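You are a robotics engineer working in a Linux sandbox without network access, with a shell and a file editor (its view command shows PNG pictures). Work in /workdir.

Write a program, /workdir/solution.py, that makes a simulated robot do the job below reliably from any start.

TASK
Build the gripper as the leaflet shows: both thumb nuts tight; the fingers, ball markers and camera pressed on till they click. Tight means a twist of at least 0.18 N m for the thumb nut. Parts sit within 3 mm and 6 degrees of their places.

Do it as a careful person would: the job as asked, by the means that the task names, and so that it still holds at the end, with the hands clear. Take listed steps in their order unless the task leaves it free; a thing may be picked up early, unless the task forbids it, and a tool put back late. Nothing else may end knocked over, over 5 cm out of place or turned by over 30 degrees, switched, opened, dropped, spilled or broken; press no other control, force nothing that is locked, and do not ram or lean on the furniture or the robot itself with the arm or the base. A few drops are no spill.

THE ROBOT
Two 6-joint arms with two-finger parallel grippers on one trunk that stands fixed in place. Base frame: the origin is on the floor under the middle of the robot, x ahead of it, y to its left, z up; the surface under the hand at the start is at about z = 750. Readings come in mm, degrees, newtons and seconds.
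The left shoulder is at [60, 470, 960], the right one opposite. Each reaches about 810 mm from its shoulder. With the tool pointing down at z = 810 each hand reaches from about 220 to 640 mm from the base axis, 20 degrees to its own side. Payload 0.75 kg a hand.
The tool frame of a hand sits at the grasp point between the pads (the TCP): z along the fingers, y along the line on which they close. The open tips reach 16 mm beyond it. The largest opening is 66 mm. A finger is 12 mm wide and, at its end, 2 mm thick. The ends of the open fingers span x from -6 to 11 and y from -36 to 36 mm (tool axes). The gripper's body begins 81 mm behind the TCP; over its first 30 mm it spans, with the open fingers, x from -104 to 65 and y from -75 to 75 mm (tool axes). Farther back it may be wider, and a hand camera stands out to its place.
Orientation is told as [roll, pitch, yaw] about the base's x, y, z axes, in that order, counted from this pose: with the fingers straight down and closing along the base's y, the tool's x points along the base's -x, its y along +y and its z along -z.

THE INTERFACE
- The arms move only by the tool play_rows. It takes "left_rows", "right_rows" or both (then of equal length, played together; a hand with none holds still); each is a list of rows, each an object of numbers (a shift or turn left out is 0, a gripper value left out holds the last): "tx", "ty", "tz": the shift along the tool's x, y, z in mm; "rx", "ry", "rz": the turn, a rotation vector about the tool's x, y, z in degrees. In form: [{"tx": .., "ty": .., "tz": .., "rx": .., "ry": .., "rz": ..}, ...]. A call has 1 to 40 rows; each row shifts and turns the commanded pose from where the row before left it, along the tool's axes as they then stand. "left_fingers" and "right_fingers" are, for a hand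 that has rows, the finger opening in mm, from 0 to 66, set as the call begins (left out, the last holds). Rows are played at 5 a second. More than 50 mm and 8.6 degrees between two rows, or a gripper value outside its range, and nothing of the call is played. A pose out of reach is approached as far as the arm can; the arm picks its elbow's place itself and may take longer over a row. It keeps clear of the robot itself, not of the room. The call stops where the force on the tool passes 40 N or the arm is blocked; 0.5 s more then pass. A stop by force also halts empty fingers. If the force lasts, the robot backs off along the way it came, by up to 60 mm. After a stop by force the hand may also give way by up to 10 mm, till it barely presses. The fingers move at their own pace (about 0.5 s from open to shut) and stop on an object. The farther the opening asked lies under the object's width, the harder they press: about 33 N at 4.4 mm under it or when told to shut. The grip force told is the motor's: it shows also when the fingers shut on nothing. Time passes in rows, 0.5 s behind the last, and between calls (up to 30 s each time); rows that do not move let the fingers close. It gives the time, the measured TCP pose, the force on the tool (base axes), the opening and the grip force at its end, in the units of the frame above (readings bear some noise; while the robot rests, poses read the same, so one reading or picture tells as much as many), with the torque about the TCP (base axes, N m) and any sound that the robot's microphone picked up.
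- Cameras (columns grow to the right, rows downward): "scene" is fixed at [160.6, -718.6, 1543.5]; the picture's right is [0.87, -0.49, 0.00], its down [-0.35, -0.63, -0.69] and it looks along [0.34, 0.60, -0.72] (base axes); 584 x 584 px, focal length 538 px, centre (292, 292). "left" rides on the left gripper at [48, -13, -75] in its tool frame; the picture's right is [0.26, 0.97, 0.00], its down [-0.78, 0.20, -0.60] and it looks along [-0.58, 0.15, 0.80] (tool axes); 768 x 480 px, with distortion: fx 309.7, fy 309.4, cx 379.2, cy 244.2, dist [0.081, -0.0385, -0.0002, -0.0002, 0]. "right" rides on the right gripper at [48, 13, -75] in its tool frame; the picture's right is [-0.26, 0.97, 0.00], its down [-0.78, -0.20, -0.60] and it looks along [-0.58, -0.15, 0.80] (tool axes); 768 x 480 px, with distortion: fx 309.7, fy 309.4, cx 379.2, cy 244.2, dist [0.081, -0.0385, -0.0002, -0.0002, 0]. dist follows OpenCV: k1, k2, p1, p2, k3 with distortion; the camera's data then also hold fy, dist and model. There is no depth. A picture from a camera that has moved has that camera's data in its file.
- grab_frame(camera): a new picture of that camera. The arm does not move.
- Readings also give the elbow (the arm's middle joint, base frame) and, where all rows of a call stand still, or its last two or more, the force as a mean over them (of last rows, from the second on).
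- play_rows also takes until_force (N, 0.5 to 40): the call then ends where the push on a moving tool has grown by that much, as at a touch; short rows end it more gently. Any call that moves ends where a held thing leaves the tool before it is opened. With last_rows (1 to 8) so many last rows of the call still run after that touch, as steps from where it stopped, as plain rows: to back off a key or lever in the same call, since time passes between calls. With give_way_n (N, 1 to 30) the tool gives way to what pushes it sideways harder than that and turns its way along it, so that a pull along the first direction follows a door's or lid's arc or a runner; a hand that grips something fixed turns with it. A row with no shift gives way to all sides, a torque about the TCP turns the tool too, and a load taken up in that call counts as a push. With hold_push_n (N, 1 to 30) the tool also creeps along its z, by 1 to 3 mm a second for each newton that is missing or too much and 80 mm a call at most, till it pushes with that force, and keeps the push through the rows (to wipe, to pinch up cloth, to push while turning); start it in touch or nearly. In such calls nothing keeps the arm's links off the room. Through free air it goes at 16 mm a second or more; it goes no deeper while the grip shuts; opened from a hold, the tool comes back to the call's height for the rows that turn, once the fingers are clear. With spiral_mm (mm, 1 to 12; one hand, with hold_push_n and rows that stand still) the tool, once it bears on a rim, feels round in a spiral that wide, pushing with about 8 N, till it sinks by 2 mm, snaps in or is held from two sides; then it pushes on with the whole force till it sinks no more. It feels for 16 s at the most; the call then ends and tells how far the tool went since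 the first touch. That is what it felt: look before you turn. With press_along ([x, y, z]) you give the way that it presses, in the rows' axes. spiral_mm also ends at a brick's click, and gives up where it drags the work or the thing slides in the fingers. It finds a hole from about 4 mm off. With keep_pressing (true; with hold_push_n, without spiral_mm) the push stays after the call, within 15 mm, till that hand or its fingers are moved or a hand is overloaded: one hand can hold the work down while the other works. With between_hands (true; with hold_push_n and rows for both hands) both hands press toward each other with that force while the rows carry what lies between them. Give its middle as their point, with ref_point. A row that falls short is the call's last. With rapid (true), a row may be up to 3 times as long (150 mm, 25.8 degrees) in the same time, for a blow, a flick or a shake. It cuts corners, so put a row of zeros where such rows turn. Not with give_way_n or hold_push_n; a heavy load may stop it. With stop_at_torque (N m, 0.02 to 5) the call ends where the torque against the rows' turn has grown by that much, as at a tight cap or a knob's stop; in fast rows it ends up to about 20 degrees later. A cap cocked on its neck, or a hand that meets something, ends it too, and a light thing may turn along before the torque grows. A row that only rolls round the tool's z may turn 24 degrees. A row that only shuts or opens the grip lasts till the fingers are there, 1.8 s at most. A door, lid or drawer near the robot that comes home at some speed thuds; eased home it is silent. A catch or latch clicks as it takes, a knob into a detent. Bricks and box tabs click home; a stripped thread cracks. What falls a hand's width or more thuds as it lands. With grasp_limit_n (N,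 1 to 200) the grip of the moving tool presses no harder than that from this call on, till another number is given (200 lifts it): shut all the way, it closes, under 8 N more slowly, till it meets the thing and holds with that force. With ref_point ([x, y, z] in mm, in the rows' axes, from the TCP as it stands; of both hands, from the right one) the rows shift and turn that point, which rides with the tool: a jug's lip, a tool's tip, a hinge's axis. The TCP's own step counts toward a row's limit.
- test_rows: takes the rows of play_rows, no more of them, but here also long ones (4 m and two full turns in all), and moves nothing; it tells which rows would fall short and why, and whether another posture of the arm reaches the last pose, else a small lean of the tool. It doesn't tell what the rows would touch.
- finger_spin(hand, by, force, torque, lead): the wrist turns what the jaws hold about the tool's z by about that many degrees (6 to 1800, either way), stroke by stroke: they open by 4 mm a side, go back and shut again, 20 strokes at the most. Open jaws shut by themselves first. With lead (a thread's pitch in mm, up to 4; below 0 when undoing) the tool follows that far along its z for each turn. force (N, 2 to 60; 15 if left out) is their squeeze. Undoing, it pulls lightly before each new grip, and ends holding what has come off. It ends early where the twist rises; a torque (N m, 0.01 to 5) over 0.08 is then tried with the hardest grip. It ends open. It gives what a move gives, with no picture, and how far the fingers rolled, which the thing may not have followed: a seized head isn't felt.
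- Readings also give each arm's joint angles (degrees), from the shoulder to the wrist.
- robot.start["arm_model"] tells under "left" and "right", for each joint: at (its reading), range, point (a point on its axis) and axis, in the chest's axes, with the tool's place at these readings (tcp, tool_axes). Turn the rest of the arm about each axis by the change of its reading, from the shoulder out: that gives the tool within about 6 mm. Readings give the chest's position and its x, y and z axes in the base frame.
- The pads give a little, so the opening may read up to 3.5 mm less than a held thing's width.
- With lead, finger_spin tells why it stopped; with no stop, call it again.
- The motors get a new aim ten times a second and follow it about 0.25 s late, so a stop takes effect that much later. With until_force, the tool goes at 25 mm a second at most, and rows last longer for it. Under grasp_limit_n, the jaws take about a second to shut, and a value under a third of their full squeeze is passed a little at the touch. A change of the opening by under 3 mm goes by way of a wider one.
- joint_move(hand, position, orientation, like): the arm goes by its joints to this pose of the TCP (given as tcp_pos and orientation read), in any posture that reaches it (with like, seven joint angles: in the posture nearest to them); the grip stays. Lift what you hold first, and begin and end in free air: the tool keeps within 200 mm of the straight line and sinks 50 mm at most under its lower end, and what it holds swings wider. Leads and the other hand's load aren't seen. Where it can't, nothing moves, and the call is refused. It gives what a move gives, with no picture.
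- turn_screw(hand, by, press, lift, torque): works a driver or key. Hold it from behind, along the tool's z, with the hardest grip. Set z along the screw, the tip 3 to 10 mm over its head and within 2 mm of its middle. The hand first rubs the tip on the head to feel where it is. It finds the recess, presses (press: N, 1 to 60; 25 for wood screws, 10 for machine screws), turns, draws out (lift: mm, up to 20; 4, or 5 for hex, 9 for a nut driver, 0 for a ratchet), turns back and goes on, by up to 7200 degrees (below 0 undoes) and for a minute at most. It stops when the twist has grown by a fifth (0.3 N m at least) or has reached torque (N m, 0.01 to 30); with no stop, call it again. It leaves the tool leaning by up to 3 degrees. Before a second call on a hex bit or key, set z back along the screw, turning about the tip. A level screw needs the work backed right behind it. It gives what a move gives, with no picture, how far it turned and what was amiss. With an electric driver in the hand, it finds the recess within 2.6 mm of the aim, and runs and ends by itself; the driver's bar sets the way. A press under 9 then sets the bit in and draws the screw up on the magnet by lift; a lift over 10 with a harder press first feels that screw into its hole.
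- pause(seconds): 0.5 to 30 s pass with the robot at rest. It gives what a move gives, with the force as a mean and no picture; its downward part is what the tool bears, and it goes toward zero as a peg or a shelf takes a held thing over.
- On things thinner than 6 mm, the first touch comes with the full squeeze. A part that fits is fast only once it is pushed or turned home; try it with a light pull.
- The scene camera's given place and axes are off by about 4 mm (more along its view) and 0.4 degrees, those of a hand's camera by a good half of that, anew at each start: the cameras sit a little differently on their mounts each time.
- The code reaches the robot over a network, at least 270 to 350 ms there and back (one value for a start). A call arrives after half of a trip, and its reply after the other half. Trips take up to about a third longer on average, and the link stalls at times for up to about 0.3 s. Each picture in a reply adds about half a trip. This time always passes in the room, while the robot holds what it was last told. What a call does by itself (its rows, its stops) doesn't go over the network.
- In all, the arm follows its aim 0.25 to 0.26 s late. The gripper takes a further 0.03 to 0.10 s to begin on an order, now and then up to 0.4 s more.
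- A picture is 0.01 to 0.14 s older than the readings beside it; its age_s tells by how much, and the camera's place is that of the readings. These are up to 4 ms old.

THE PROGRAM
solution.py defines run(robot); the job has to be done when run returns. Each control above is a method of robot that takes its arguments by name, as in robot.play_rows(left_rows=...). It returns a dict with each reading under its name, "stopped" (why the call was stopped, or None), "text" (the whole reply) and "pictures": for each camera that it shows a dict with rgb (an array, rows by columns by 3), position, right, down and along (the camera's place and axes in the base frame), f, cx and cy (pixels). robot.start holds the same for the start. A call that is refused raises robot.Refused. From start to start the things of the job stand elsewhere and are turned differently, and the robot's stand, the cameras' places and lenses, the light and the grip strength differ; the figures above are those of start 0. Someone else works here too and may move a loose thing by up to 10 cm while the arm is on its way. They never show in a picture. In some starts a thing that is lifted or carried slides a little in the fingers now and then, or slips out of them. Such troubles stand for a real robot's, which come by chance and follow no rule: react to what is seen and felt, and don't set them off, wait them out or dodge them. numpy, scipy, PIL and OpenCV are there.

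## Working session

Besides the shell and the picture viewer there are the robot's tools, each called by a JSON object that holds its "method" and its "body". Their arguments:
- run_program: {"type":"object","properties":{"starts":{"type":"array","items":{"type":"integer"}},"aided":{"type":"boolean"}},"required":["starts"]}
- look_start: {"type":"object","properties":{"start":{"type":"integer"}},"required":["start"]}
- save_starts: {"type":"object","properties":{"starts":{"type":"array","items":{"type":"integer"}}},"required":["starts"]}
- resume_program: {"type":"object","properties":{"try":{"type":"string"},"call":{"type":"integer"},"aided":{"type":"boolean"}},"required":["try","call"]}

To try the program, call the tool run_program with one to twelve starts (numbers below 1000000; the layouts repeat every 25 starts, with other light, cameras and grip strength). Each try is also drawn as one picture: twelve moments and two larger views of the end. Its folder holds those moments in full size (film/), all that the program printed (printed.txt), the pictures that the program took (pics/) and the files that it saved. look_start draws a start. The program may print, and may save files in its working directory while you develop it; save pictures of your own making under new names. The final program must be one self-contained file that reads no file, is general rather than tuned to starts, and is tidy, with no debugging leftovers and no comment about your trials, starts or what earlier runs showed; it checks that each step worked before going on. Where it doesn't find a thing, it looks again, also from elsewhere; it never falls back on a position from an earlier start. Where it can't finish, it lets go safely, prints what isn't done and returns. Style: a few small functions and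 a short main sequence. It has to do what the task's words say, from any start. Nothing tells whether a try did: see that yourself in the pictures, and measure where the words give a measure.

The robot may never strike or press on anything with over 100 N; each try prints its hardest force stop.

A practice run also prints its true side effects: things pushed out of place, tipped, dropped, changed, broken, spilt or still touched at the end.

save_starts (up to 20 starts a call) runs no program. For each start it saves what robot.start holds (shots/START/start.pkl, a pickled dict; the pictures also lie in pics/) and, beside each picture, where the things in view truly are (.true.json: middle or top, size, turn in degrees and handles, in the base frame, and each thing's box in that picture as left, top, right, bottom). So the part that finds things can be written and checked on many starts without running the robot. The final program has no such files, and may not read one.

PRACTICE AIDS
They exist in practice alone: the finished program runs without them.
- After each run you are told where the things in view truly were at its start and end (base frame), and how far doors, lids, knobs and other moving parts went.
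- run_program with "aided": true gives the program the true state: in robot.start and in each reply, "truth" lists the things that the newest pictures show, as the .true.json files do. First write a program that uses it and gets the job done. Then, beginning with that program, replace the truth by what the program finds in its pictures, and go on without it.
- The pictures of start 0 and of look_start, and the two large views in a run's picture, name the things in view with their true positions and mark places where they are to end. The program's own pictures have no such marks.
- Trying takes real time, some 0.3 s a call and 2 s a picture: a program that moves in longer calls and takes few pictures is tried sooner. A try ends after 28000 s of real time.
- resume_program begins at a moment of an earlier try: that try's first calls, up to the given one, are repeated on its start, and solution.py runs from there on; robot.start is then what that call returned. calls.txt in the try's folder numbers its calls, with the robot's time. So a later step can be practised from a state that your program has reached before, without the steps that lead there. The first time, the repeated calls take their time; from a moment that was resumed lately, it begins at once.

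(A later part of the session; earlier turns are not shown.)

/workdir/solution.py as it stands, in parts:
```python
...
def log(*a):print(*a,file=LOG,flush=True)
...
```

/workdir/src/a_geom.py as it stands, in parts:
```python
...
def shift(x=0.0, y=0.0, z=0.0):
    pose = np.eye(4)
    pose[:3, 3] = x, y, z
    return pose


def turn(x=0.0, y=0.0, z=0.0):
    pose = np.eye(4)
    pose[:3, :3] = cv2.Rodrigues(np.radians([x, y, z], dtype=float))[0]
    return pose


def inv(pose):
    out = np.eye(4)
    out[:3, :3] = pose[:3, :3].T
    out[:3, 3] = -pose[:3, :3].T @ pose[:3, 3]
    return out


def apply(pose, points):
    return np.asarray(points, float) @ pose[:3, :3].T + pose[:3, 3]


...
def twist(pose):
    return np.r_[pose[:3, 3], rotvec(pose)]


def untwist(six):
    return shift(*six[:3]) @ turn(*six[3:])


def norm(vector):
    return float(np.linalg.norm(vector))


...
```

View /workdir/tmp/m1.png

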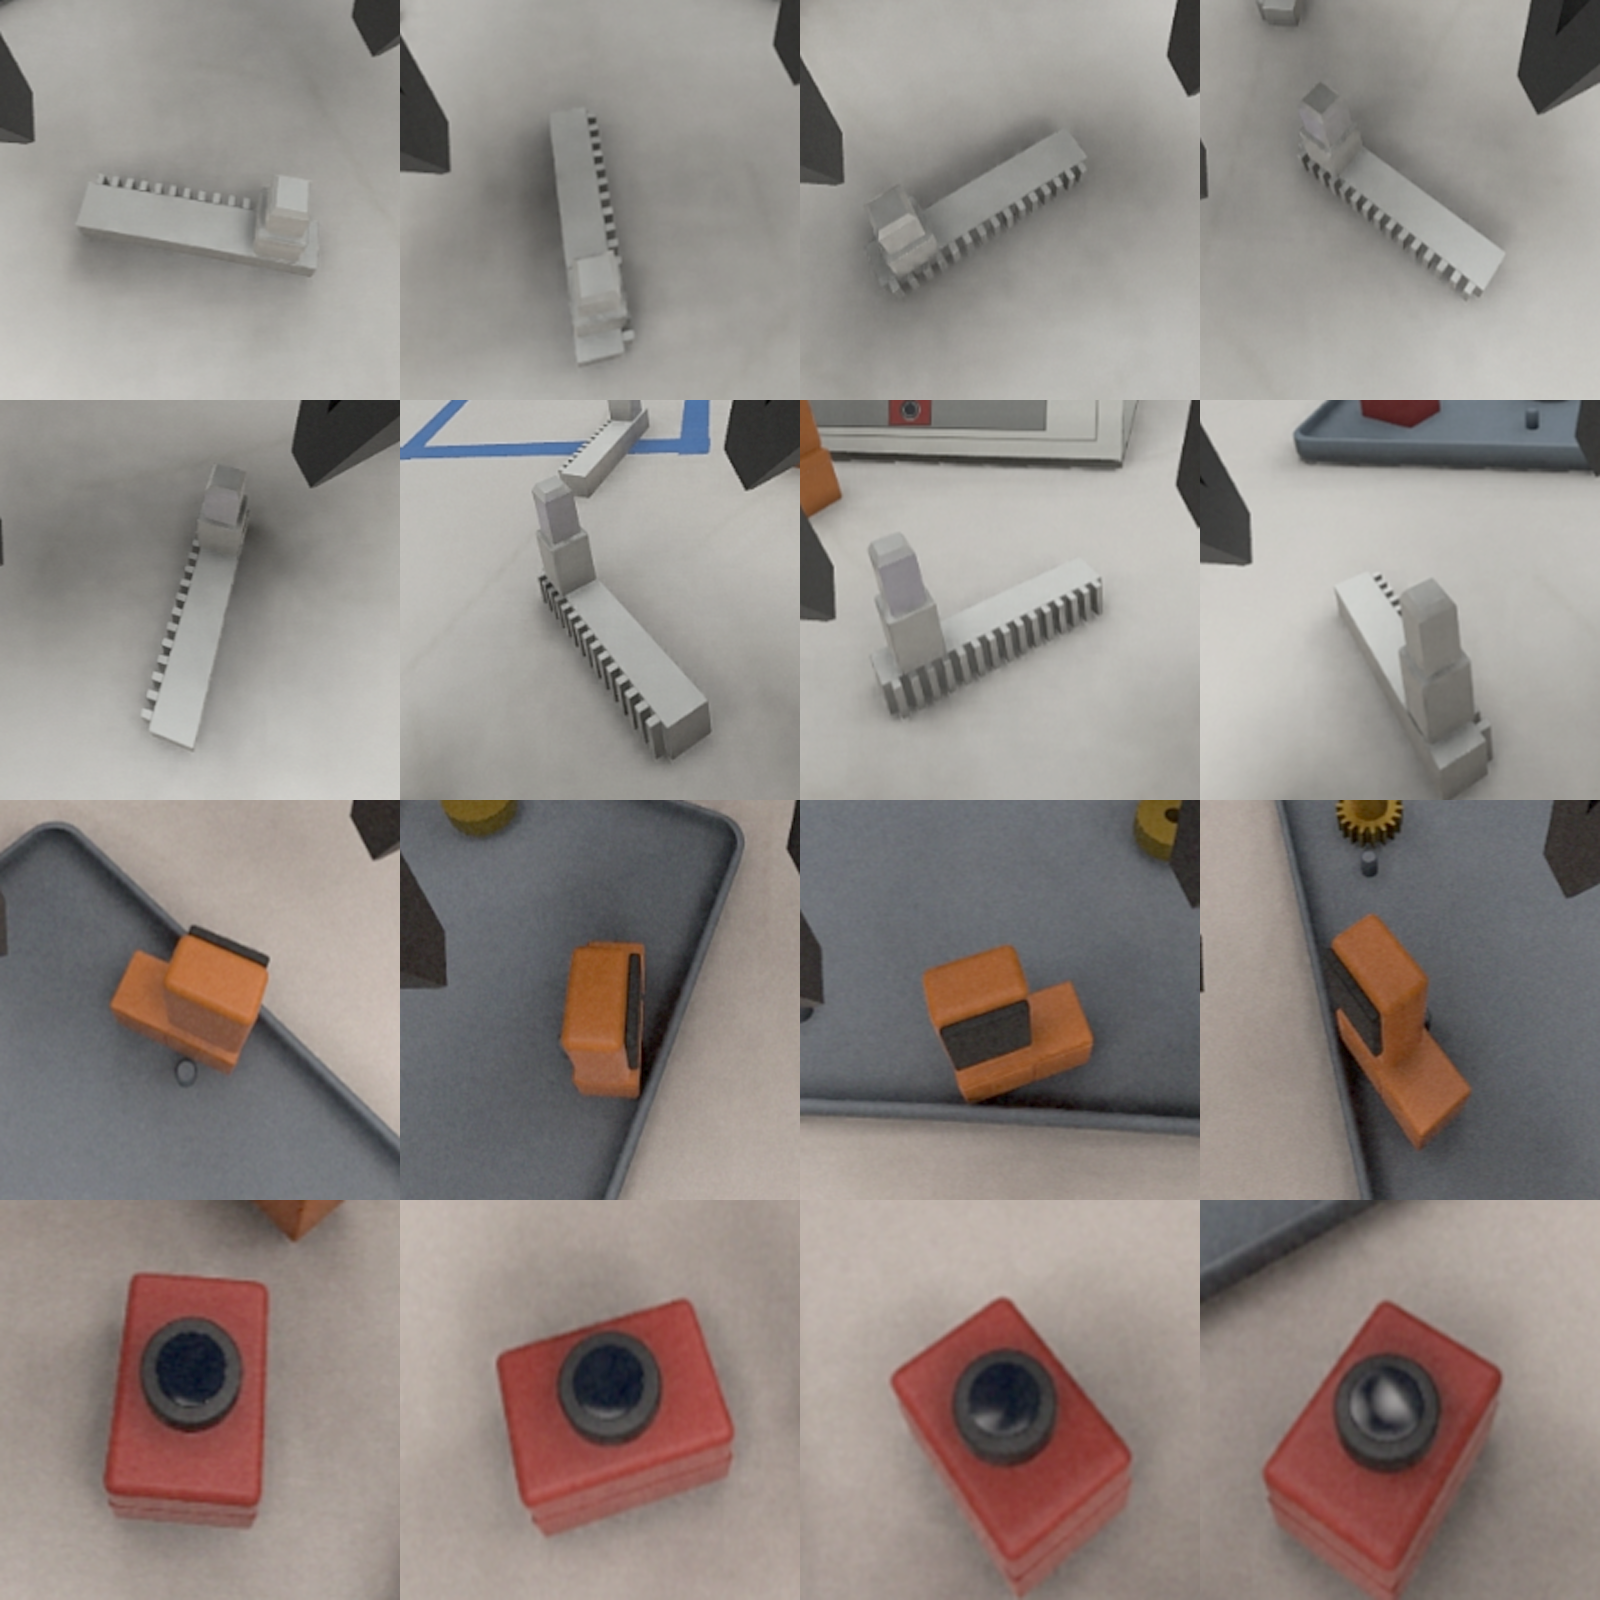

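View /workdir/tmp/m2.png

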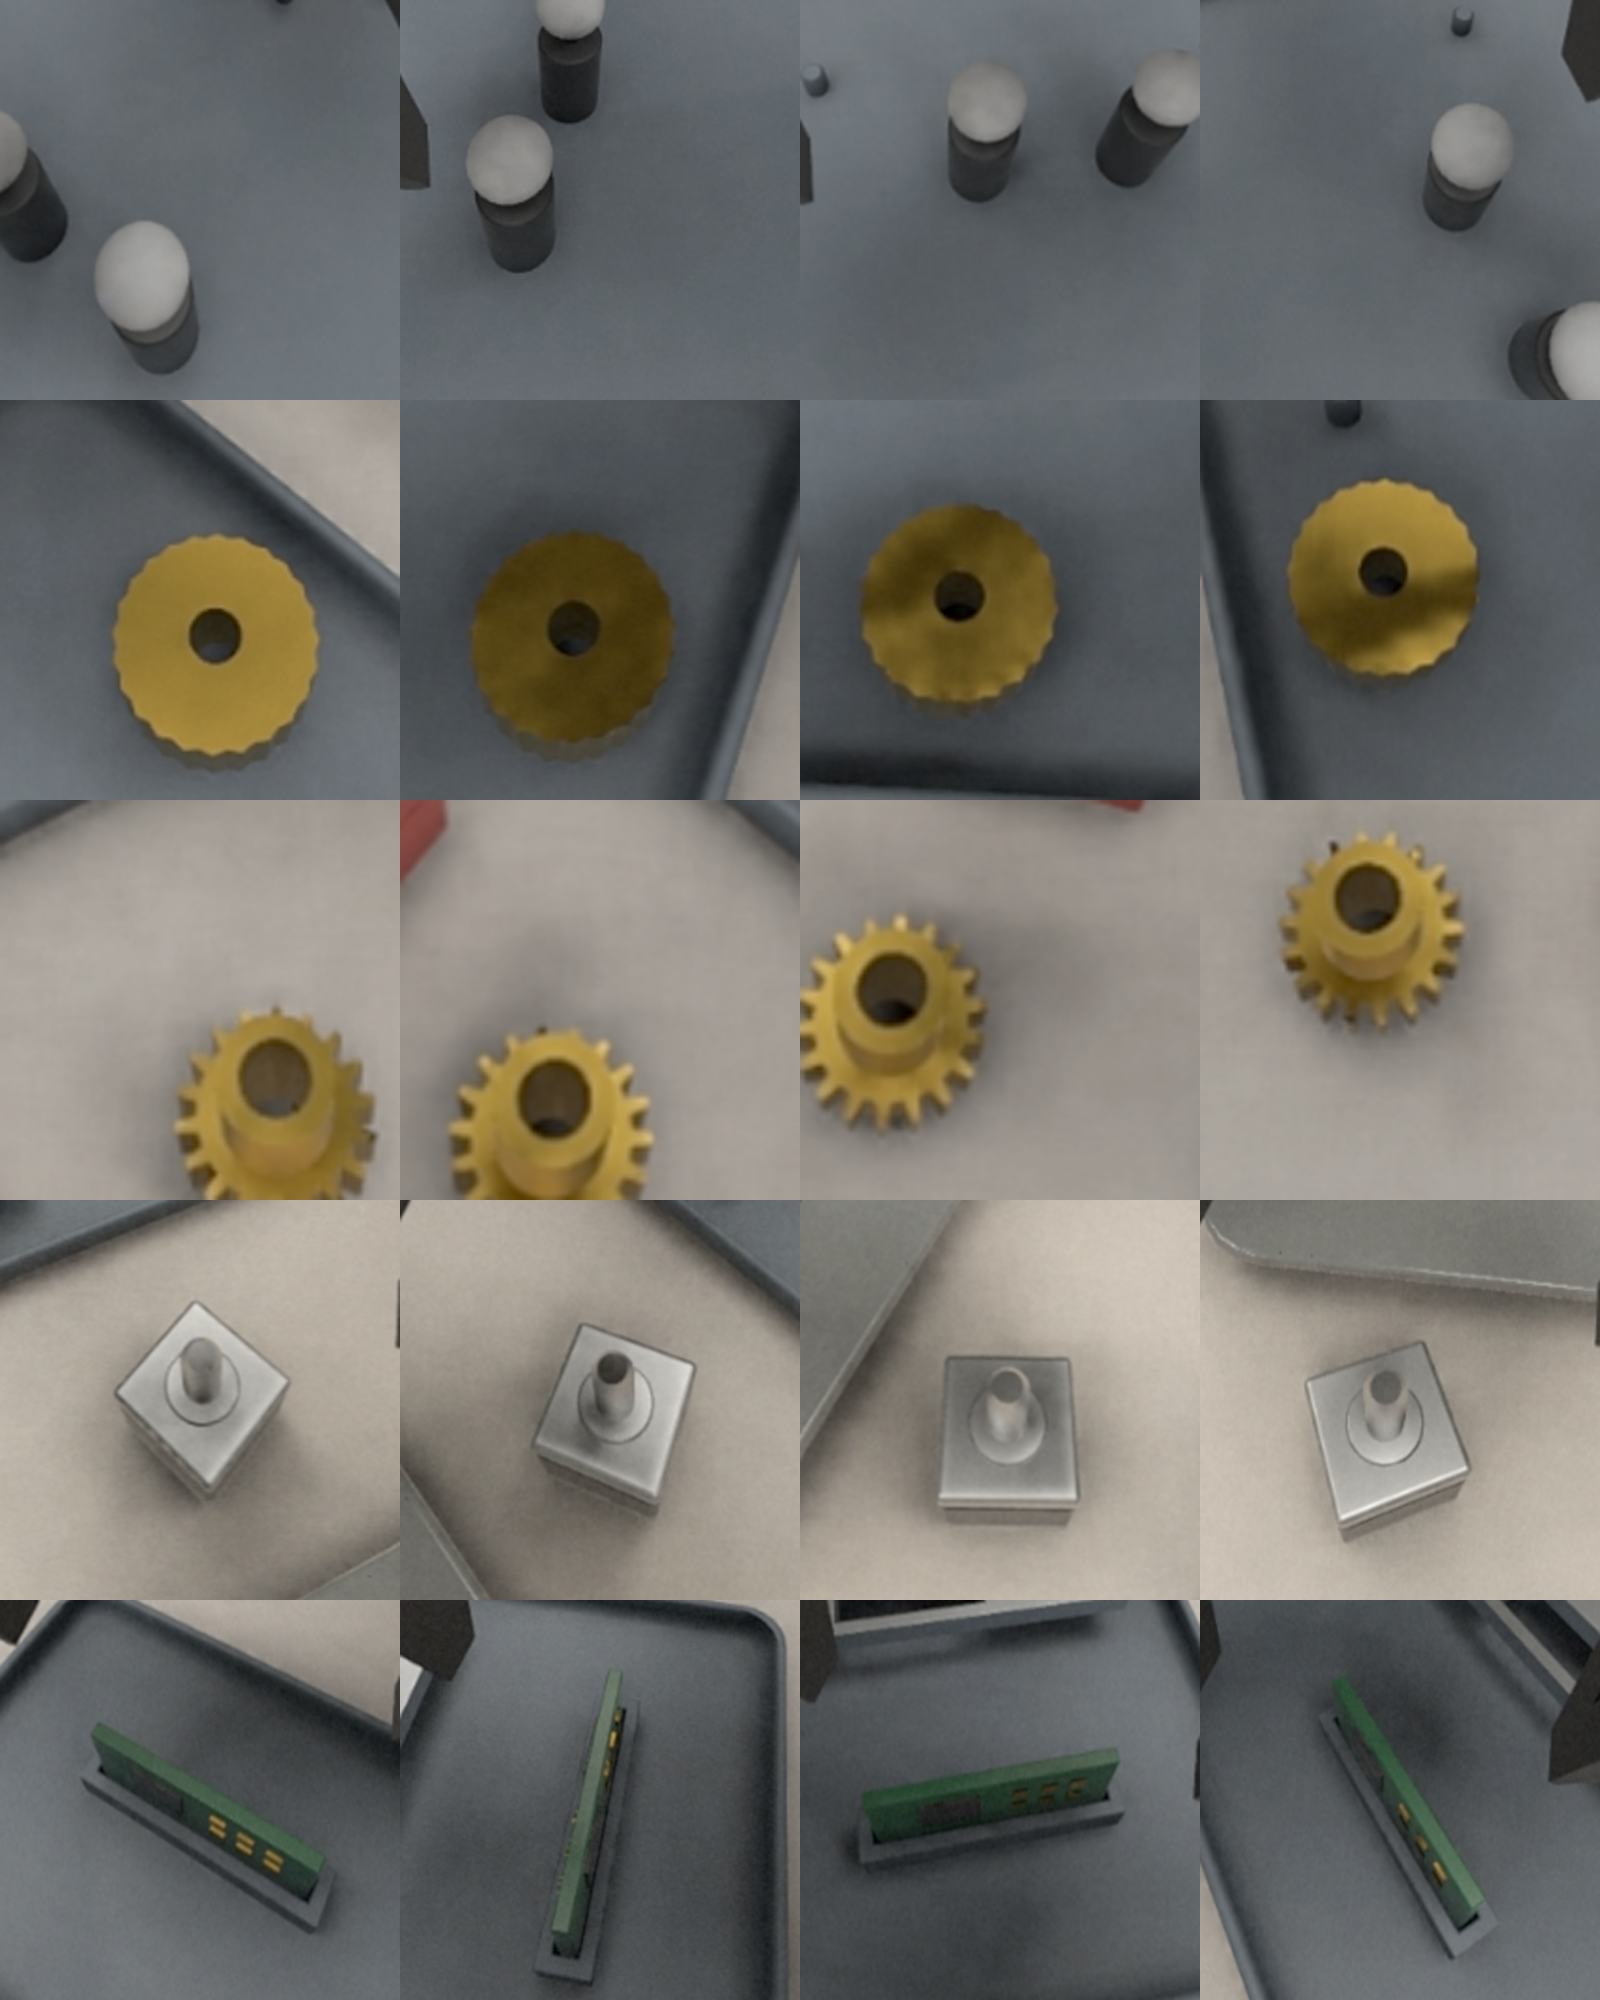

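View /workdir/tmp/m3.png

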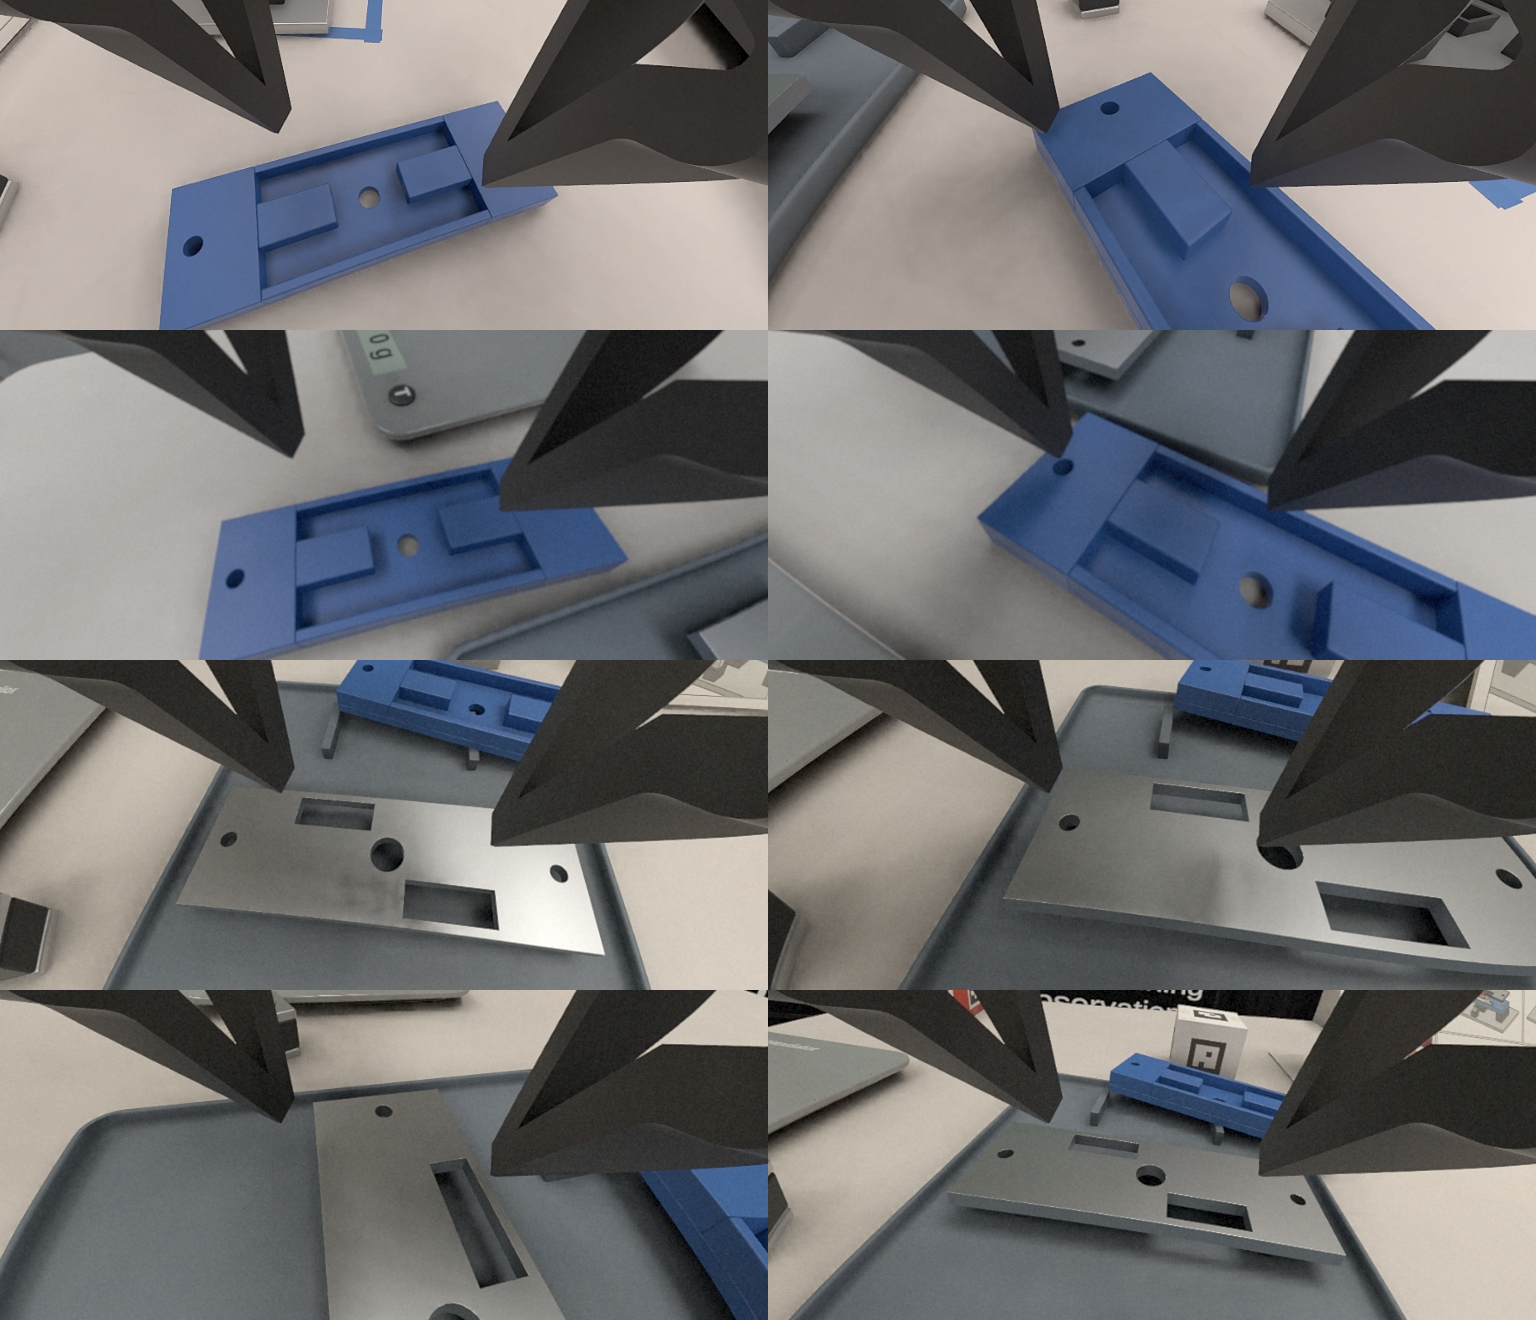

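```bash
cd /workdir && cat > src/b_shape.py <<'E'
# ---------------------------------------------------------------- shapes


class Shape:
    """A rigid thing: convex solids that hide what is behind them, and the edges that a camera sees."""

    def __init__(self, pitch=2.5):
        self.pitch, self.edges, self.spots, self.solids, self.blocks = pitch, [], [], [], []

    def edge(self, point, tangent, face_a, face_b, radius, paint, weight, kind=CORNER):
        if weight:
            self.edges.append((*point, *tangent, *face_a, *face_b, radius, PAINTS.index(paint), weight, kind))

    def line(self, start, end, face_a, face_b, radius, paint, weight, kind=CORNER):
        start, end = np.array(start, float), np.array(end, float)
        count = max(1, round(norm(end - start) / self.pitch))
        for part in (np.arange(count) + 0.5) / count:
            self.edge(start + part * (end - start), (end - start) / norm(end - start),
                      face_a, face_b, radius, paint, weight, kind)

    def circle(self, x, y, z, radius, up, out, paint, weight, kind=CORNER):
        for angle in np.linspace(0, 2 * np.pi, max(10, round(2 * np.pi * radius / self.pitch)), endpoint=False):
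            c, s = np.cos(angle), np.sin(angle)
            self.edge((x + radius * c, y + radius * s, z), (-s, c, 0), (0, 0, up), (out * c, out * s, 0),
                      0, paint, weight, kind)

    def solid(self, low, high, round_sides=False):
        low, high = np.array(low, float), np.array(high, float)
        middle, half = (low + high) / 2, (high - low) / 2
        ways = np.r_[np.eye(3), np.array([[1, 1, 0], [1, -1, 0]]) / np.sqrt(2)]
        reach = np.r_[half, [half[0] if round_sides else (half[0] + half[1]) / np.sqrt(2)] * 2]
        self.solids.append(np.c_[ways, ways @ middle, reach])
        self.blocks.append((*middle, *half, round_sides))

    def box(self, xs, ys, zs, paint, radius=0.0, weight=1.0, foot=1.0, spots=True):
        low, high = np.array([xs, ys, zs], float).T
        self.solid(low, high)
        for a, b, c in ((0, 1, 2), (1, 2, 0), (2, 0, 1)):
            for side_b, side_c in itertools.product((-1, 1), repeat=2):
                face_b, face_c = side_b * np.eye(3)[b], side_c * np.eye(3)[c]
                middle = (low + high) / 2 + (face_b + face_c) * ((high - low) / 2 - radius)
                along = np.eye(3)[a] * ((high - low)[a] / 2 - radius)
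                share = foot if (face_b + face_c)[2] < 0 else 1
                self.line(middle - along, middle + along, face_b, face_c, radius, paint, weight * share)
            if spots:
                steps = [np.linspace(-1, 1, 2 * max(2, int((high - low)[k] / 12)) + 1)[1::2] for k in (b, c)]
                for side, u, v in itertools.product((-1, 1), *steps):
                    unit = side * np.eye(3)[a] + u * np.eye(3)[b] + v * np.eye(3)[c]
                    self.spot((low + high) / 2 + unit * (high - low) / 2, side * np.eye(3)[a], paint)

    def spot(self, point, face, paint):
        self.spots.append((*point, *face, PAINTS.index(paint)))

    def rod(self, x, y, zs, radius, paint, weight=1.0, top=1.0, foot=1.0):
        self.solid((x - radius, y - radius, zs[0]), (x + radius, y + radius, zs[1]), True)
        self.circle(x, y, zs[1], radius, 1, 1, paint, weight * top)
        self.circle(x, y, zs[0], radius, -1, 1, paint, weight * foot)
        for ends in (zs, zs[::-1]):
            self.line((x, y, ends[0]), (x, y, ends[1]), (0, 0, 0), (0, 0, 0), radius, paint, weight, ROUND)
        for angle in np.arange(8) * np.pi / 4:
            out = np.array([np.cos(angle), np.sin(angle), 0])
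            self.spot((x, y, zs[1]) + 0.75 * radius * out, (0, 0, 1), paint)
            self.spot((x, y, zs[0]) + 0.75 * radius * out, (0, 0, -1), paint)
            self.spot((x, y, np.mean(zs)) + radius * out, out, paint)

    def peg(self, x, y, zs, radius, tip, paint, weight=1.0):
        """A rod whose last 3 mm taper to the radius `tip`."""
        self.rod(x, y, (zs[0], zs[1] - 3), radius, paint, weight, top=0)
        self.solid((x - tip, y - tip, zs[1] - 3), (x + tip, y + tip, zs[1]), True)
        self.circle(x, y, zs[1], tip, 1, 1, paint, weight)

    def ball(self, z, radius, paint, weight=1.0):
        self.solid(np.array([0, 0, z]) - 0.8 * radius, np.array([0, 0, z]) + 0.8 * radius, True)
        for way in ball_directions(40):
            self.edge((0, 0, z), way, (0, 0, 0), (0, 0, 0), radius, paint, 0.6 * weight, ROUND)
        for way in ball_directions(16):
            self.spot((0, 0, z) + radius * way, way, paint)

    def hole(self, x, y, z, radius, paint, weight=1.0, up=1):
        self.circle(x, y, z, radius, up, -1, paint, weight, RIM)

    def window(self, xs, ys, z, paint, weight=1.0, up=1):
        for k, inward in ((0, 1), (1, -1)):
            self.line((xs[k], ys[0], z), (xs[k], ys[1], z), (0, 0, up), (inward, 0, 0), 0, paint, weight, RIM)
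            self.line((xs[0], ys[k], z), (xs[1], ys[k], z), (0, 0, up), (0, inward, 0), 0, paint, weight, RIM)

    def finish(self):
        """Pack the lists into arrays and drop edges that lie flat against another solid."""
        self.edges, self.spots, self.solids, self.blocks = map(np.array, (self.edges, self.spots, self.solids, self.blocks))
        point, face_a, face_b, radius = self.edges[:, :3], self.edges[:, 6:9], self.edges[:, 9:12], self.edges[:, 12:13]
        corner = point + radius * (face_a + face_b)
        a, b = self.inside(corner + 0.2 * (face_a - face_b)), self.inside(corner + 0.2 * (face_b - face_a))
        both = self.inside(corner + 0.2 * (face_a + face_b))
        seam = (self.edges[:, 15] == CORNER) & (((a | b) & ~both) | (a & b))
        self.edges = self.edges[~seam]
        self.low = (self.blocks[:, :3] - self.blocks[:, 3:6]).min(0)
        self.high = (self.blocks[:, :3] + self.blocks[:, 3:6]).max(0)
        self.middle = (self.low + self.high) / 2
        return self

    def inside(self, points):
        along = np.einsum("nk,spk->nsp", points, self.solids[..., :3]) - self.solids[..., 3]
        return (np.abs(along) < self.solids[..., 4]).all(2).any(1)

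    def hides(self, points, eye):
        """Which points (own axes) lie behind a solid, as seen from `eye`."""
        ways = self.solids[..., :3].reshape(-1, 3)
        start = ways @ eye - self.solids[..., 3].ravel()
        reach = np.maximum(self.solids[..., 4].ravel() - 0.45, 0.1)
        rate = 1 / ((points - eye) @ ways.T + 1e-9)
        middle, half = (-start * rate).reshape(len(points), -1, 5), np.abs(reach * rate).reshape(len(points), -1, 5)
        enter, leave = (middle - half).max(2), (middle + half).min(2)
        return ((enter < leave) & (enter < 0.997) & (leave > 0)).any(1)


def ball_directions(count):
    height = 1 - (2 * np.arange(count) + 1) / count
    angle = 2.39996 * np.arange(count)
    return np.c_[np.sqrt(1 - height ** 2) * np.cos(angle), np.sqrt(1 - height ** 2) * np.sin(angle), height]


E
python3 - <<'E'
p='/workdir/src/b_shape.py';s=open(p).read()
s=s.replace('''- shapes

''','''- shapes

CORNER, ROUND, RIM = range(3)
PAINTS = ("metal", "black", "white", "brass", "orange", "red", "blue", "green", "teeth")

''',1)
open(p,'w').write(s)
E
cat > src/d_see.py <<'E'
# ---------------------------------------------------------------- seeing

# For each paint: the mix of the (logarithmic) colour channels that is higher on it than around it.
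PAINT_MIX = np.array([[0, 0, 0], [-0.6, -0.6, -0.6], [0, 0, 0], [0.6, 0.6, -1.2], [1.3, -0.3, -1], [1.6, -0.8, -0.8],
                      [-1.3, 0, 1.3], [-1.4, 2.4, -1], [0, 0, 0]], np.float32)


class Shot:
    """A hand camera's picture without its distortion, and the camera's pose."""

    def __init__(self, picture, pose, blocked=None):
        self.pose = pose
        self.focal = np.array([picture["f"], picture.get("fy", picture["f"])])
        self.centre = np.array([picture["cx"], picture["cy"]], float)
        matrix = np.array([[self.focal[0], 0, self.centre[0]], [0, self.focal[1], self.centre[1]], [0, 0, 1]])
        size = picture["rgb"].shape[1::-1]
        maps = cv2.initUndistortRectifyMap(matrix, np.array(picture.get("dist", [0] * 5), float), None, matrix, size, cv2.CV_32FC1)
        self.rgb = cv2.remap(picture["rgb"].astype(np.float32), *maps, cv2.INTER_CUBIC, borderMode=cv2.BORDER_REPLICATE).clip(0, 255)
        self.smooth = cv2.GaussianBlur(self.rgb, (0, 0), 0.6)
        self.free = (maps[0] > 3) & (maps[0] < size[0] - 4) & (maps[1] > 3) & (maps[1] < size[1] - 4)
        self.free[:3] = self.free[-3:] = self.free[:, :3] = self.free[:, -3:] = False
        grey = self.smooth.mean(2)
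        self.grain = max(0.5, 1.5 * float(np.median(np.abs(np.diff(grey[::4], axis=1)))))

    def pixels(self, points):
        """Pixels of points given in the camera's axes."""
        return points[..., :2] / np.maximum(points[..., 2:], 1.0) * self.focal + self.centre

    def sees(self, pixels):
        column = pixels[..., 0].round().clip(0, self.free.shape[1] - 1).astype(int)
        row = pixels[..., 1].round().clip(0, self.free.shape[0] - 1).astype(int)
        return self.free[row, column]

    def cover(self, points, margin):
        """Mark the outline of these points (camera's axes) as hidden."""
        mask = np.zeros(self.free.shape, np.uint8)
        hull = cv2.convexHull(self.pixels(points[points[:, 2] > 4]).round().astype(np.int32))
        cv2.fillConvexPoly(mask, hull, 1)
        cv2.polylines(mask, [hull], True, 1, 2 * margin)
        self.free &= mask == 0


def outline(shot, shape, pose, others=(), every=1):
    """The edge points of a shape that the shot should show: points, pixels, outward normals, paints, weights."""
    local = inv(shot.pose) @ pose
    eye = inv(local)[:3, 3]
    edges = shape.edges[::every]
    point, tangent, face_a, face_b = edges[:, :3], edges[:, 3:6], edges[:, 6:9], edges[:, 9:12]
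    radius, paint, weight, kind = edges[:, 12:].T
    ray = point - eye
    ray /= np.linalg.norm(ray, axis=1, keepdims=True)
    across = np.cross(tangent, ray)
    length = np.linalg.norm(across, axis=1)
    across /= length[:, None] + 1e-9
    facing_a, facing_b = -(face_a * ray).sum(1), -(face_b * ray).sum(1)
    outward = np.where((kind == RIM)[:, None], face_b, face_a + face_b)
    across[(across * outward).sum(1) < 0] *= -1
    crease = (np.minimum(facing_a, facing_b) > 0.06) & (kind == CORNER)
    point = point + radius[:, None] * np.where(crease[:, None], outward / np.sqrt(2), across)
    shown = np.where(kind == RIM, facing_a > 0.1, (np.maximum(facing_a, facing_b) > 0) | (kind == ROUND)) & (length > 0.15)
    seen = apply(local, point)
    pixels = shot.pixels(seen)
    keep = np.flatnonzero(shown & (seen[:, 2] > 15) & shot.sees(pixels))
    if len(keep):
        keep = keep[~shape.hides(point[keep], eye)]
    for other, other_pose in others:
        if len(keep):
            to_other = inv(other_pose) @ pose
            keep = keep[~other.hides(apply(to_other, point[keep]), apply(to_other, eye))]
    normal = (across[keep] @ local[:3, :3].T)[:, :2]
    normal /= np.linalg.norm(normal, axis=1, keepdims=True) + 1e-9
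    weight = weight * length * np.where(crease, 0.35, 1.0)
    paint = np.where(crease | (kind == RIM) & (facing_b > 0), 0, paint).astype(int)
    return point[keep], pixels[keep], normal, paint[keep], weight[keep]


def edge_peaks(shot, pixels, normal, paint, span):
    """Along each normal: the offsets of the picture's edges, and how well each suits the paint (0 to 1)."""
    steps = np.arange(-span - 3, span + 4, dtype=np.float32)
    profile = 0
    for aside in (-1.0, 0.0, 1.0):
        grid = (pixels + aside * normal[:, ::-1] * (1, -1))[:, None] + steps[:, None] * normal[:, None]
        profile = profile + cv2.remap(shot.smooth, grid.astype(np.float32), None, cv2.INTER_CUBIC, borderMode=cv2.BORDER_REPLICATE) / 3
    slope = np.sqrt(((profile[:, 2:] - profile[:, :-2]) ** 2).mean(2)) / 2
    before, here, after = slope[:, 1:-3], slope[:, 2:-2], slope[:, 3:-1]
    offset = steps[3:-3] + 0.5 * (after - before) / np.maximum(2 * here - before - after, 1e-6)
    rise = np.maximum(here - 0.8 * np.minimum(slope[:, :-4], slope[:, 4:]), 0)
    fit = ((here >= before) & (here > after)) * rise ** 2 / (rise ** 2 + (1.2 * shot.grain + 0.012 * profile[:, 3:-3].mean(2)) ** 2)
    mix = PAINT_MIX[paint]
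    tone = np.einsum("nsk,nk->ns", np.log(profile.clip(0) + 12), mix)
    suits = ((tone[:, 1:-5] - tone[:, 5:-1]) / 0.3).clip(0.03, 1)
    return offset.clip(-span - 1, span + 1), fit * np.where(mix.any(1)[:, None], suits, 1) * (1 + here / 60) / 1.3


def pixel_rates(shot, pose, points, normal):
    """How far edge points move along their normals for each mm and degree that the pose moves (own axes)."""
    local = inv(shot.pose) @ pose
    seen = apply(local, points)
    pull = normal * shot.focal / seen[:, 2:]
    pull = np.c_[pull, -(pull * seen[:, :2]).sum(1) / seen[:, 2]] @ local[:3, :3]
    return np.c_[pull, np.radians(np.cross(points, pull))]


def belief(pose, *spreads, axes=None):
    """A prior: the pose, and its stiffness from six spreads (mm, degrees) along its own or the given axes."""
    rotation = np.eye(3) if axes is None else pose[:3, :3].T @ axes[:3, :3]
    both = np.kron(np.eye(2), rotation)
    return pose, both @ np.diag(1 / np.square(spreads)) @ both.T


def refine(shot, members, pose, prior, others=(), spans=(7, 4, 2)):
    """Fit a rigid group of (shape, pose in the group) to the shot's edges. Gives pose, match (0 to 1) and stiffness."""
    match, stiffness = 0.0, prior[1]
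    for span in spans:
        parts = []
        for shape, place in members:
            hiding = [(s, pose @ p) for s, p in members if p is not place] + list(others)
            points, *rest = outline(shot, shape, pose @ place, hiding)
            parts.append((apply(place, points), *rest))
        points, pixels, normal, paint, weight = map(np.concatenate, zip(*parts))
        if len(points) < 8:
            return pose, 0.0, prior[1]
        offset, fit = edge_peaks(shot, pixels, normal, paint, span)
        rates = pixel_rates(shot, pose, points, normal)
        off_prior, step = twist(inv(prior[0]) @ pose), np.zeros(6)
        for width in np.geomspace(0.6 * span, max(0.8, 0.25 * span), 5):
            near = fit * np.exp(-0.5 * ((offset - (rates @ step)[:, None]) / width) ** 2)
            total = near.sum(1)
            trust = weight * total / (total + 0.15) / (1.5 + 0.5 * width ** 2)
            stiffness = rates.T @ (rates * trust[:, None]) + prior[1]
            step = np.linalg.solve(stiffness, rates.T @ (trust * (near * offset).sum(1) / (total + 1e-9)) - prior[1] @ off_prior)
        pose = pose @ untwist(step)
        hit = (fit * np.exp(-0.5 * (offset - (rates @ step)[:, None]) ** 2)).max(1).clip(0, 1)
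        match = float(hit @ weight / (weight.sum() + 3))
    return pose, match, stiffness


E
cat > dev/models0.py <<'E'
PAR=dict(
base=dict(t=8,px=75,pw=10,pl=25,ph=42,pr=1.,sr=3,st=2,sh=77,po=18,pi=14.5,poh=18,sy=24,sox=29,soy=5,six=25.5,siy=2,soh=20,cy=-47,cw=9,ch=24,gw=4,gh=36,mx=50,my=47,mr=9,mh=12,mp=3.5,mt=2.5,mph=24),
deck=dict(f=6,rx=50,ry=23,ix=15,iy=10,ih=17,hx=75,hr=3.5,cr=5),
cover=dict(hx=75,hr=3.5,cr=7.5,x0=9,x1=47,y0=10,y1=24,h=7),
rack=dict(y0=-5,y1=5,ty=-7,h=10,px=22,pw=5,pv=5,ph=27,gw=4,gh=41,L=30,py=0),
finger=dict(w=8,y0=-26.5,y1=8,h=24,u0=-7,u1=7,v0=-26.5,v1=-6.5,H=62,r=1.5,pd=9,p0=38,p1=60,pv=1),
camera=dict(x=17,y=12,h=30,r=1.5,lr=7,H=36,ir=5),
marker=dict(r=7.5,h=30,bz=43,br=8),
nut=dict(r=12.8,h=14,hr=3.3),
pinion=dict(r=10,h=10,hr=6,H=24,ir=3.8),
motor=dict(w=14,h=30,a=4,b=26,r=.8,br=8,bh=32,sr=3.5,st=2.3,H=54),
board=dict(x=25,y=1.5,h=30))
def make(name,p):
    globals().update(P=type('P',(),p));s=Shape(4 if name in('base','deck','cover') else 2.5)
    if name=='base':
        s.box((-105,105),(-60,60),(0,P.t),'metal',weight=.6,foot=.3)
        for k in(-1,1):
            s.box((k*P.px-P.pw,k*P.px+P.pw),(-P.pl,P.pl),(P.t,P.ph),'black',P.pr)
            s.peg(k*P.px,0,(P.ph,P.sh),P.sr,P.st,'metal')
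            s.rod(k*P.mx,P.my,(P.t,P.mh),P.mr,'black');s.peg(k*P.mx,P.my,(P.mh,P.mph),P.mp,P.mt,'metal')
            for (ox,oy,ix,iy,y,h) in((P.po,P.po,P.pi,P.pi,0,P.poh),(P.sox,P.soy,P.six,P.siy,P.sy,P.soh)):
                s.box((-ox,ox),sorted((y+k*iy,y+k*oy)),(P.t,h),'black');s.box(sorted((k*ix,k*ox)),(y-iy,y+iy),(P.t,h),'black')
        s.box((-P.cw,P.cw),(P.cy-P.cw,P.cy+P.cw),(P.t,P.ch),'black',P.pr);s.box((-P.gw,P.gw),(P.cy-P.gw,P.cy+P.gw),(P.ch,P.gh),'metal',.5)
    if name=='deck':
        s.box((-85,85),(-28,28),(0,P.f),'blue')
        for k in(-1,1):
            s.box(sorted((k*P.rx,k*85)),(-28,28),(P.f,17),'blue');s.box((-P.rx,P.rx),sorted((k*P.ry,k*28)),(P.f,17),'blue')
            s.box(sorted((k*P.ix,k*P.rx)),(-P.iy,P.iy),(P.f,P.ih),'blue');s.hole(k*P.hx,0,17,P.hr,'metal')
        s.hole(0,0,P.f,P.cr,'metal');s.edges=[e[:13]+((0,) if abs(e[0])<60 and abs(e[1])<26 else e[13:14])+e[14:] for e in s.edges]
    if name=='cover':
        s.box((-85,85),(-28,28),(0,P.h),'metal');s.hole(0,0,P.h,P.cr,'metal')
        for k in(-1,1):
            s.hole(k*P.hx,0,P.h,P.hr,'metal');s.window(sorted((k*P.x0,k*P.x1)),sorted((-k*P.y0,-k*P.y1)),P.h,'metal')
    if name=='rack':
        s.box((-P.L,P.L),(P.y0,P.y1),(0,P.h),'white');s.box((-P.px-P.pw,-P.px+P.pw),(P.py-P.pv,P.py+P.pv),(P.h,P.ph),'white',.5);s.box((-P.px-P.gw,-P.px+P.gw),(P.py-P.gw,P.py+P.gw),(P.ph,P.gh),'white',1)
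    if name=='finger':
        s.box((-P.w,P.w),(P.y0,P.y1),(0,P.h),'orange',P.r/2);s.box((P.u0,P.u1),(P.v0,P.v1),(P.h,P.H),'orange',P.r);s.box((P.u1,P.pd),(P.v0+P.pv,P.v1-P.pv),(P.p0,P.p1),'black',.5)
    if name=='camera':
        s.box((-P.x,P.x),(-P.y,P.y),(0,P.h),'red',P.r);s.rod(0,0,(P.h,P.H),P.lr,'black');s.hole(0,0,P.H,P.ir,'metal')
    if name=='marker':
        s.rod(0,0,(0,P.h),P.r,'black');s.ball(P.bz,P.br,'white')
    if name=='nut':
        s.rod(0,0,(0,P.h),P.r,'brass');s.hole(0,0,P.h,P.hr,'metal')
    if name=='pinion':
        s.rod(0,0,(0,P.h),P.r,'brass',.5);s.rod(0,0,(P.h,P.H),P.hr,'metal');s.hole(0,0,P.H,P.ir,'metal')
    if name=='motor':
        s.box((-P.w,P.w),(-P.w,P.w),(0,P.h),'metal',P.r);s.rod(0,0,(P.h,P.bh),P.br,'metal',.6);s.peg(0,0,(P.bh,P.H),P.sr,P.st,'metal')
        for z in(P.a,P.b):
            for k in range(4):
                R=turn(z=90*k)[:3,:3];s.line(R@(P.w,-12,z),R@(P.w,12,z),R@(1,0,0),(0,0,1 if z>10 else -1),0,'metal',1,RIM)
    if name=='board':
        s.box((-P.x,P.x),(-P.y,P.y),(0,P.h),'green')
    return s.finish()
def draw(shot,members,pose,box=None,n=500,gam=.7):
    im=(255*(shot.rgb/255)**gam).astype('uint8')[...,::-1].copy()
    px=np.concatenate([outline(shot,s,pose@p,[(a,pose@b) for a,b in members if b is not p])[1] for s,p in members])
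    if not len(px):return np.zeros((n,n,3),'uint8')
    lo,hi=px.min(0),px.max(0);c=(lo+hi)/2;h=(hi-lo).max()/2+12;k=n/(2*h)
    M=np.array([[-k,0,n/2+k*c[0]],[0,-k,n/2+k*c[1]]])
    im=cv2.warpAffine(im,M,(n,n),flags=cv2.INTER_CUBIC)
    for u in px@M[:,:2].T+M[:,2]:cv2.circle(im,tuple(np.round(u*16).astype(int)),18,(0,255,0),-1,cv2.LINE_AA,4)
    return im
def grid(L,cols):
    L=L+[L[0]*0]*(-len(L)%cols)
    return np.vstack([np.hstack(L[i:i+cols]) for i in range(0,len(L),cols)])
def campose(p):
    C=shift(*p['position']);C[:3,:3]=Rotation.from_matrix(np.array([p['right'],p['down'],p['along']]).T).as_matrix();return C
E
cat > dev/env0.py <<'E'
import os,sys,pickle,json
os.chdir('/workdir')
for f in('src/a_geom.py','src/b_shape.py','src/d_see.py','dev/models0.py'):exec(open(f).read())
np.set_printoptions(precision=2,suppress=True,linewidth=170)
def mkshot(v):
    sh=Shot(v['pic'],campose(v['pic']))
    T=v['T']
    for k in(-1,1):
        pts=np.array([[x,k*y,z] for x,y,z in((-6,33,16),(11,33,16),(11,36,16),(-6,36,16),(32,33,-45),(-32,33,-45),(32,55,-45),(-32,55,-45),(25,33,-70),(25,55,-70),(-25,33,-70))])
        sh.cover(apply(inv(sh.pose)@T,pts),5)
    return sh
def multi(sh,mem,P0,spread=(20,20,20,5,5,8),n=14,amp=8,yaws=(0,)):
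    rng=np.random.default_rng(0);best=None
    for i in range(n):
        P=shift(*(rng.normal(0,amp,3)*[1,1,.3]*(i>0)))@P0@turn(z=yaws[i%len(yaws)])
        r=refine(sh,mem,P,belief(P,*spread),spans=(16,10,6,3,2))
        if best is None or r[1]>best[1]:best=r
    return best
E
cat > dev/fit1.py <<'E'
exec(open('/workdir/dev/env0.py').read())
V=[v for v in pickle.load(open('tmp/V8.pkl','rb')) if v['name']=='base']
S=make('base',PAR['base']);mem=[(S,np.eye(4))];out=[]
for v in V[14:20]:
    sh=mkshot(v);t=v['truth'];P0=shift(*t['centre'][:2],750)@turn(z=t['yaw'])
    P,m,_=multi(sh,mem,P0,yaws=(0,180))
    print(m,twist(inv(P0)@P));out.append(draw(sh,mem,P,n=640))
cv2.imwrite('tmp/o.png',grid(out,3))
E
time python3 dev/fit1.py
```

```text
0.6618235953120996 [ 0.65 -6.28  5.1  -1.49 -0.09 -0.5 ]
0.6950294769921405 [-0.34 -5.96  5.05 -3.16  0.5  -0.1 ]
0.684424107508339 [-0.02 -5.81  2.91 -1.98 -1.41  0.39]
0.574091975596767 [-1.16 -6.49  4.7  -2.52  0.33  0.49]
0.615052716106388 [-0.13 -7.14  4.32 -2.06 -0.53 -0.27]
0.6091385713359521 [ 2.13 -0.51  5.63 -1.81 -0.96  1.44]
real	0m2.685s
user	0m2.558s
sys	0m0.270s
```

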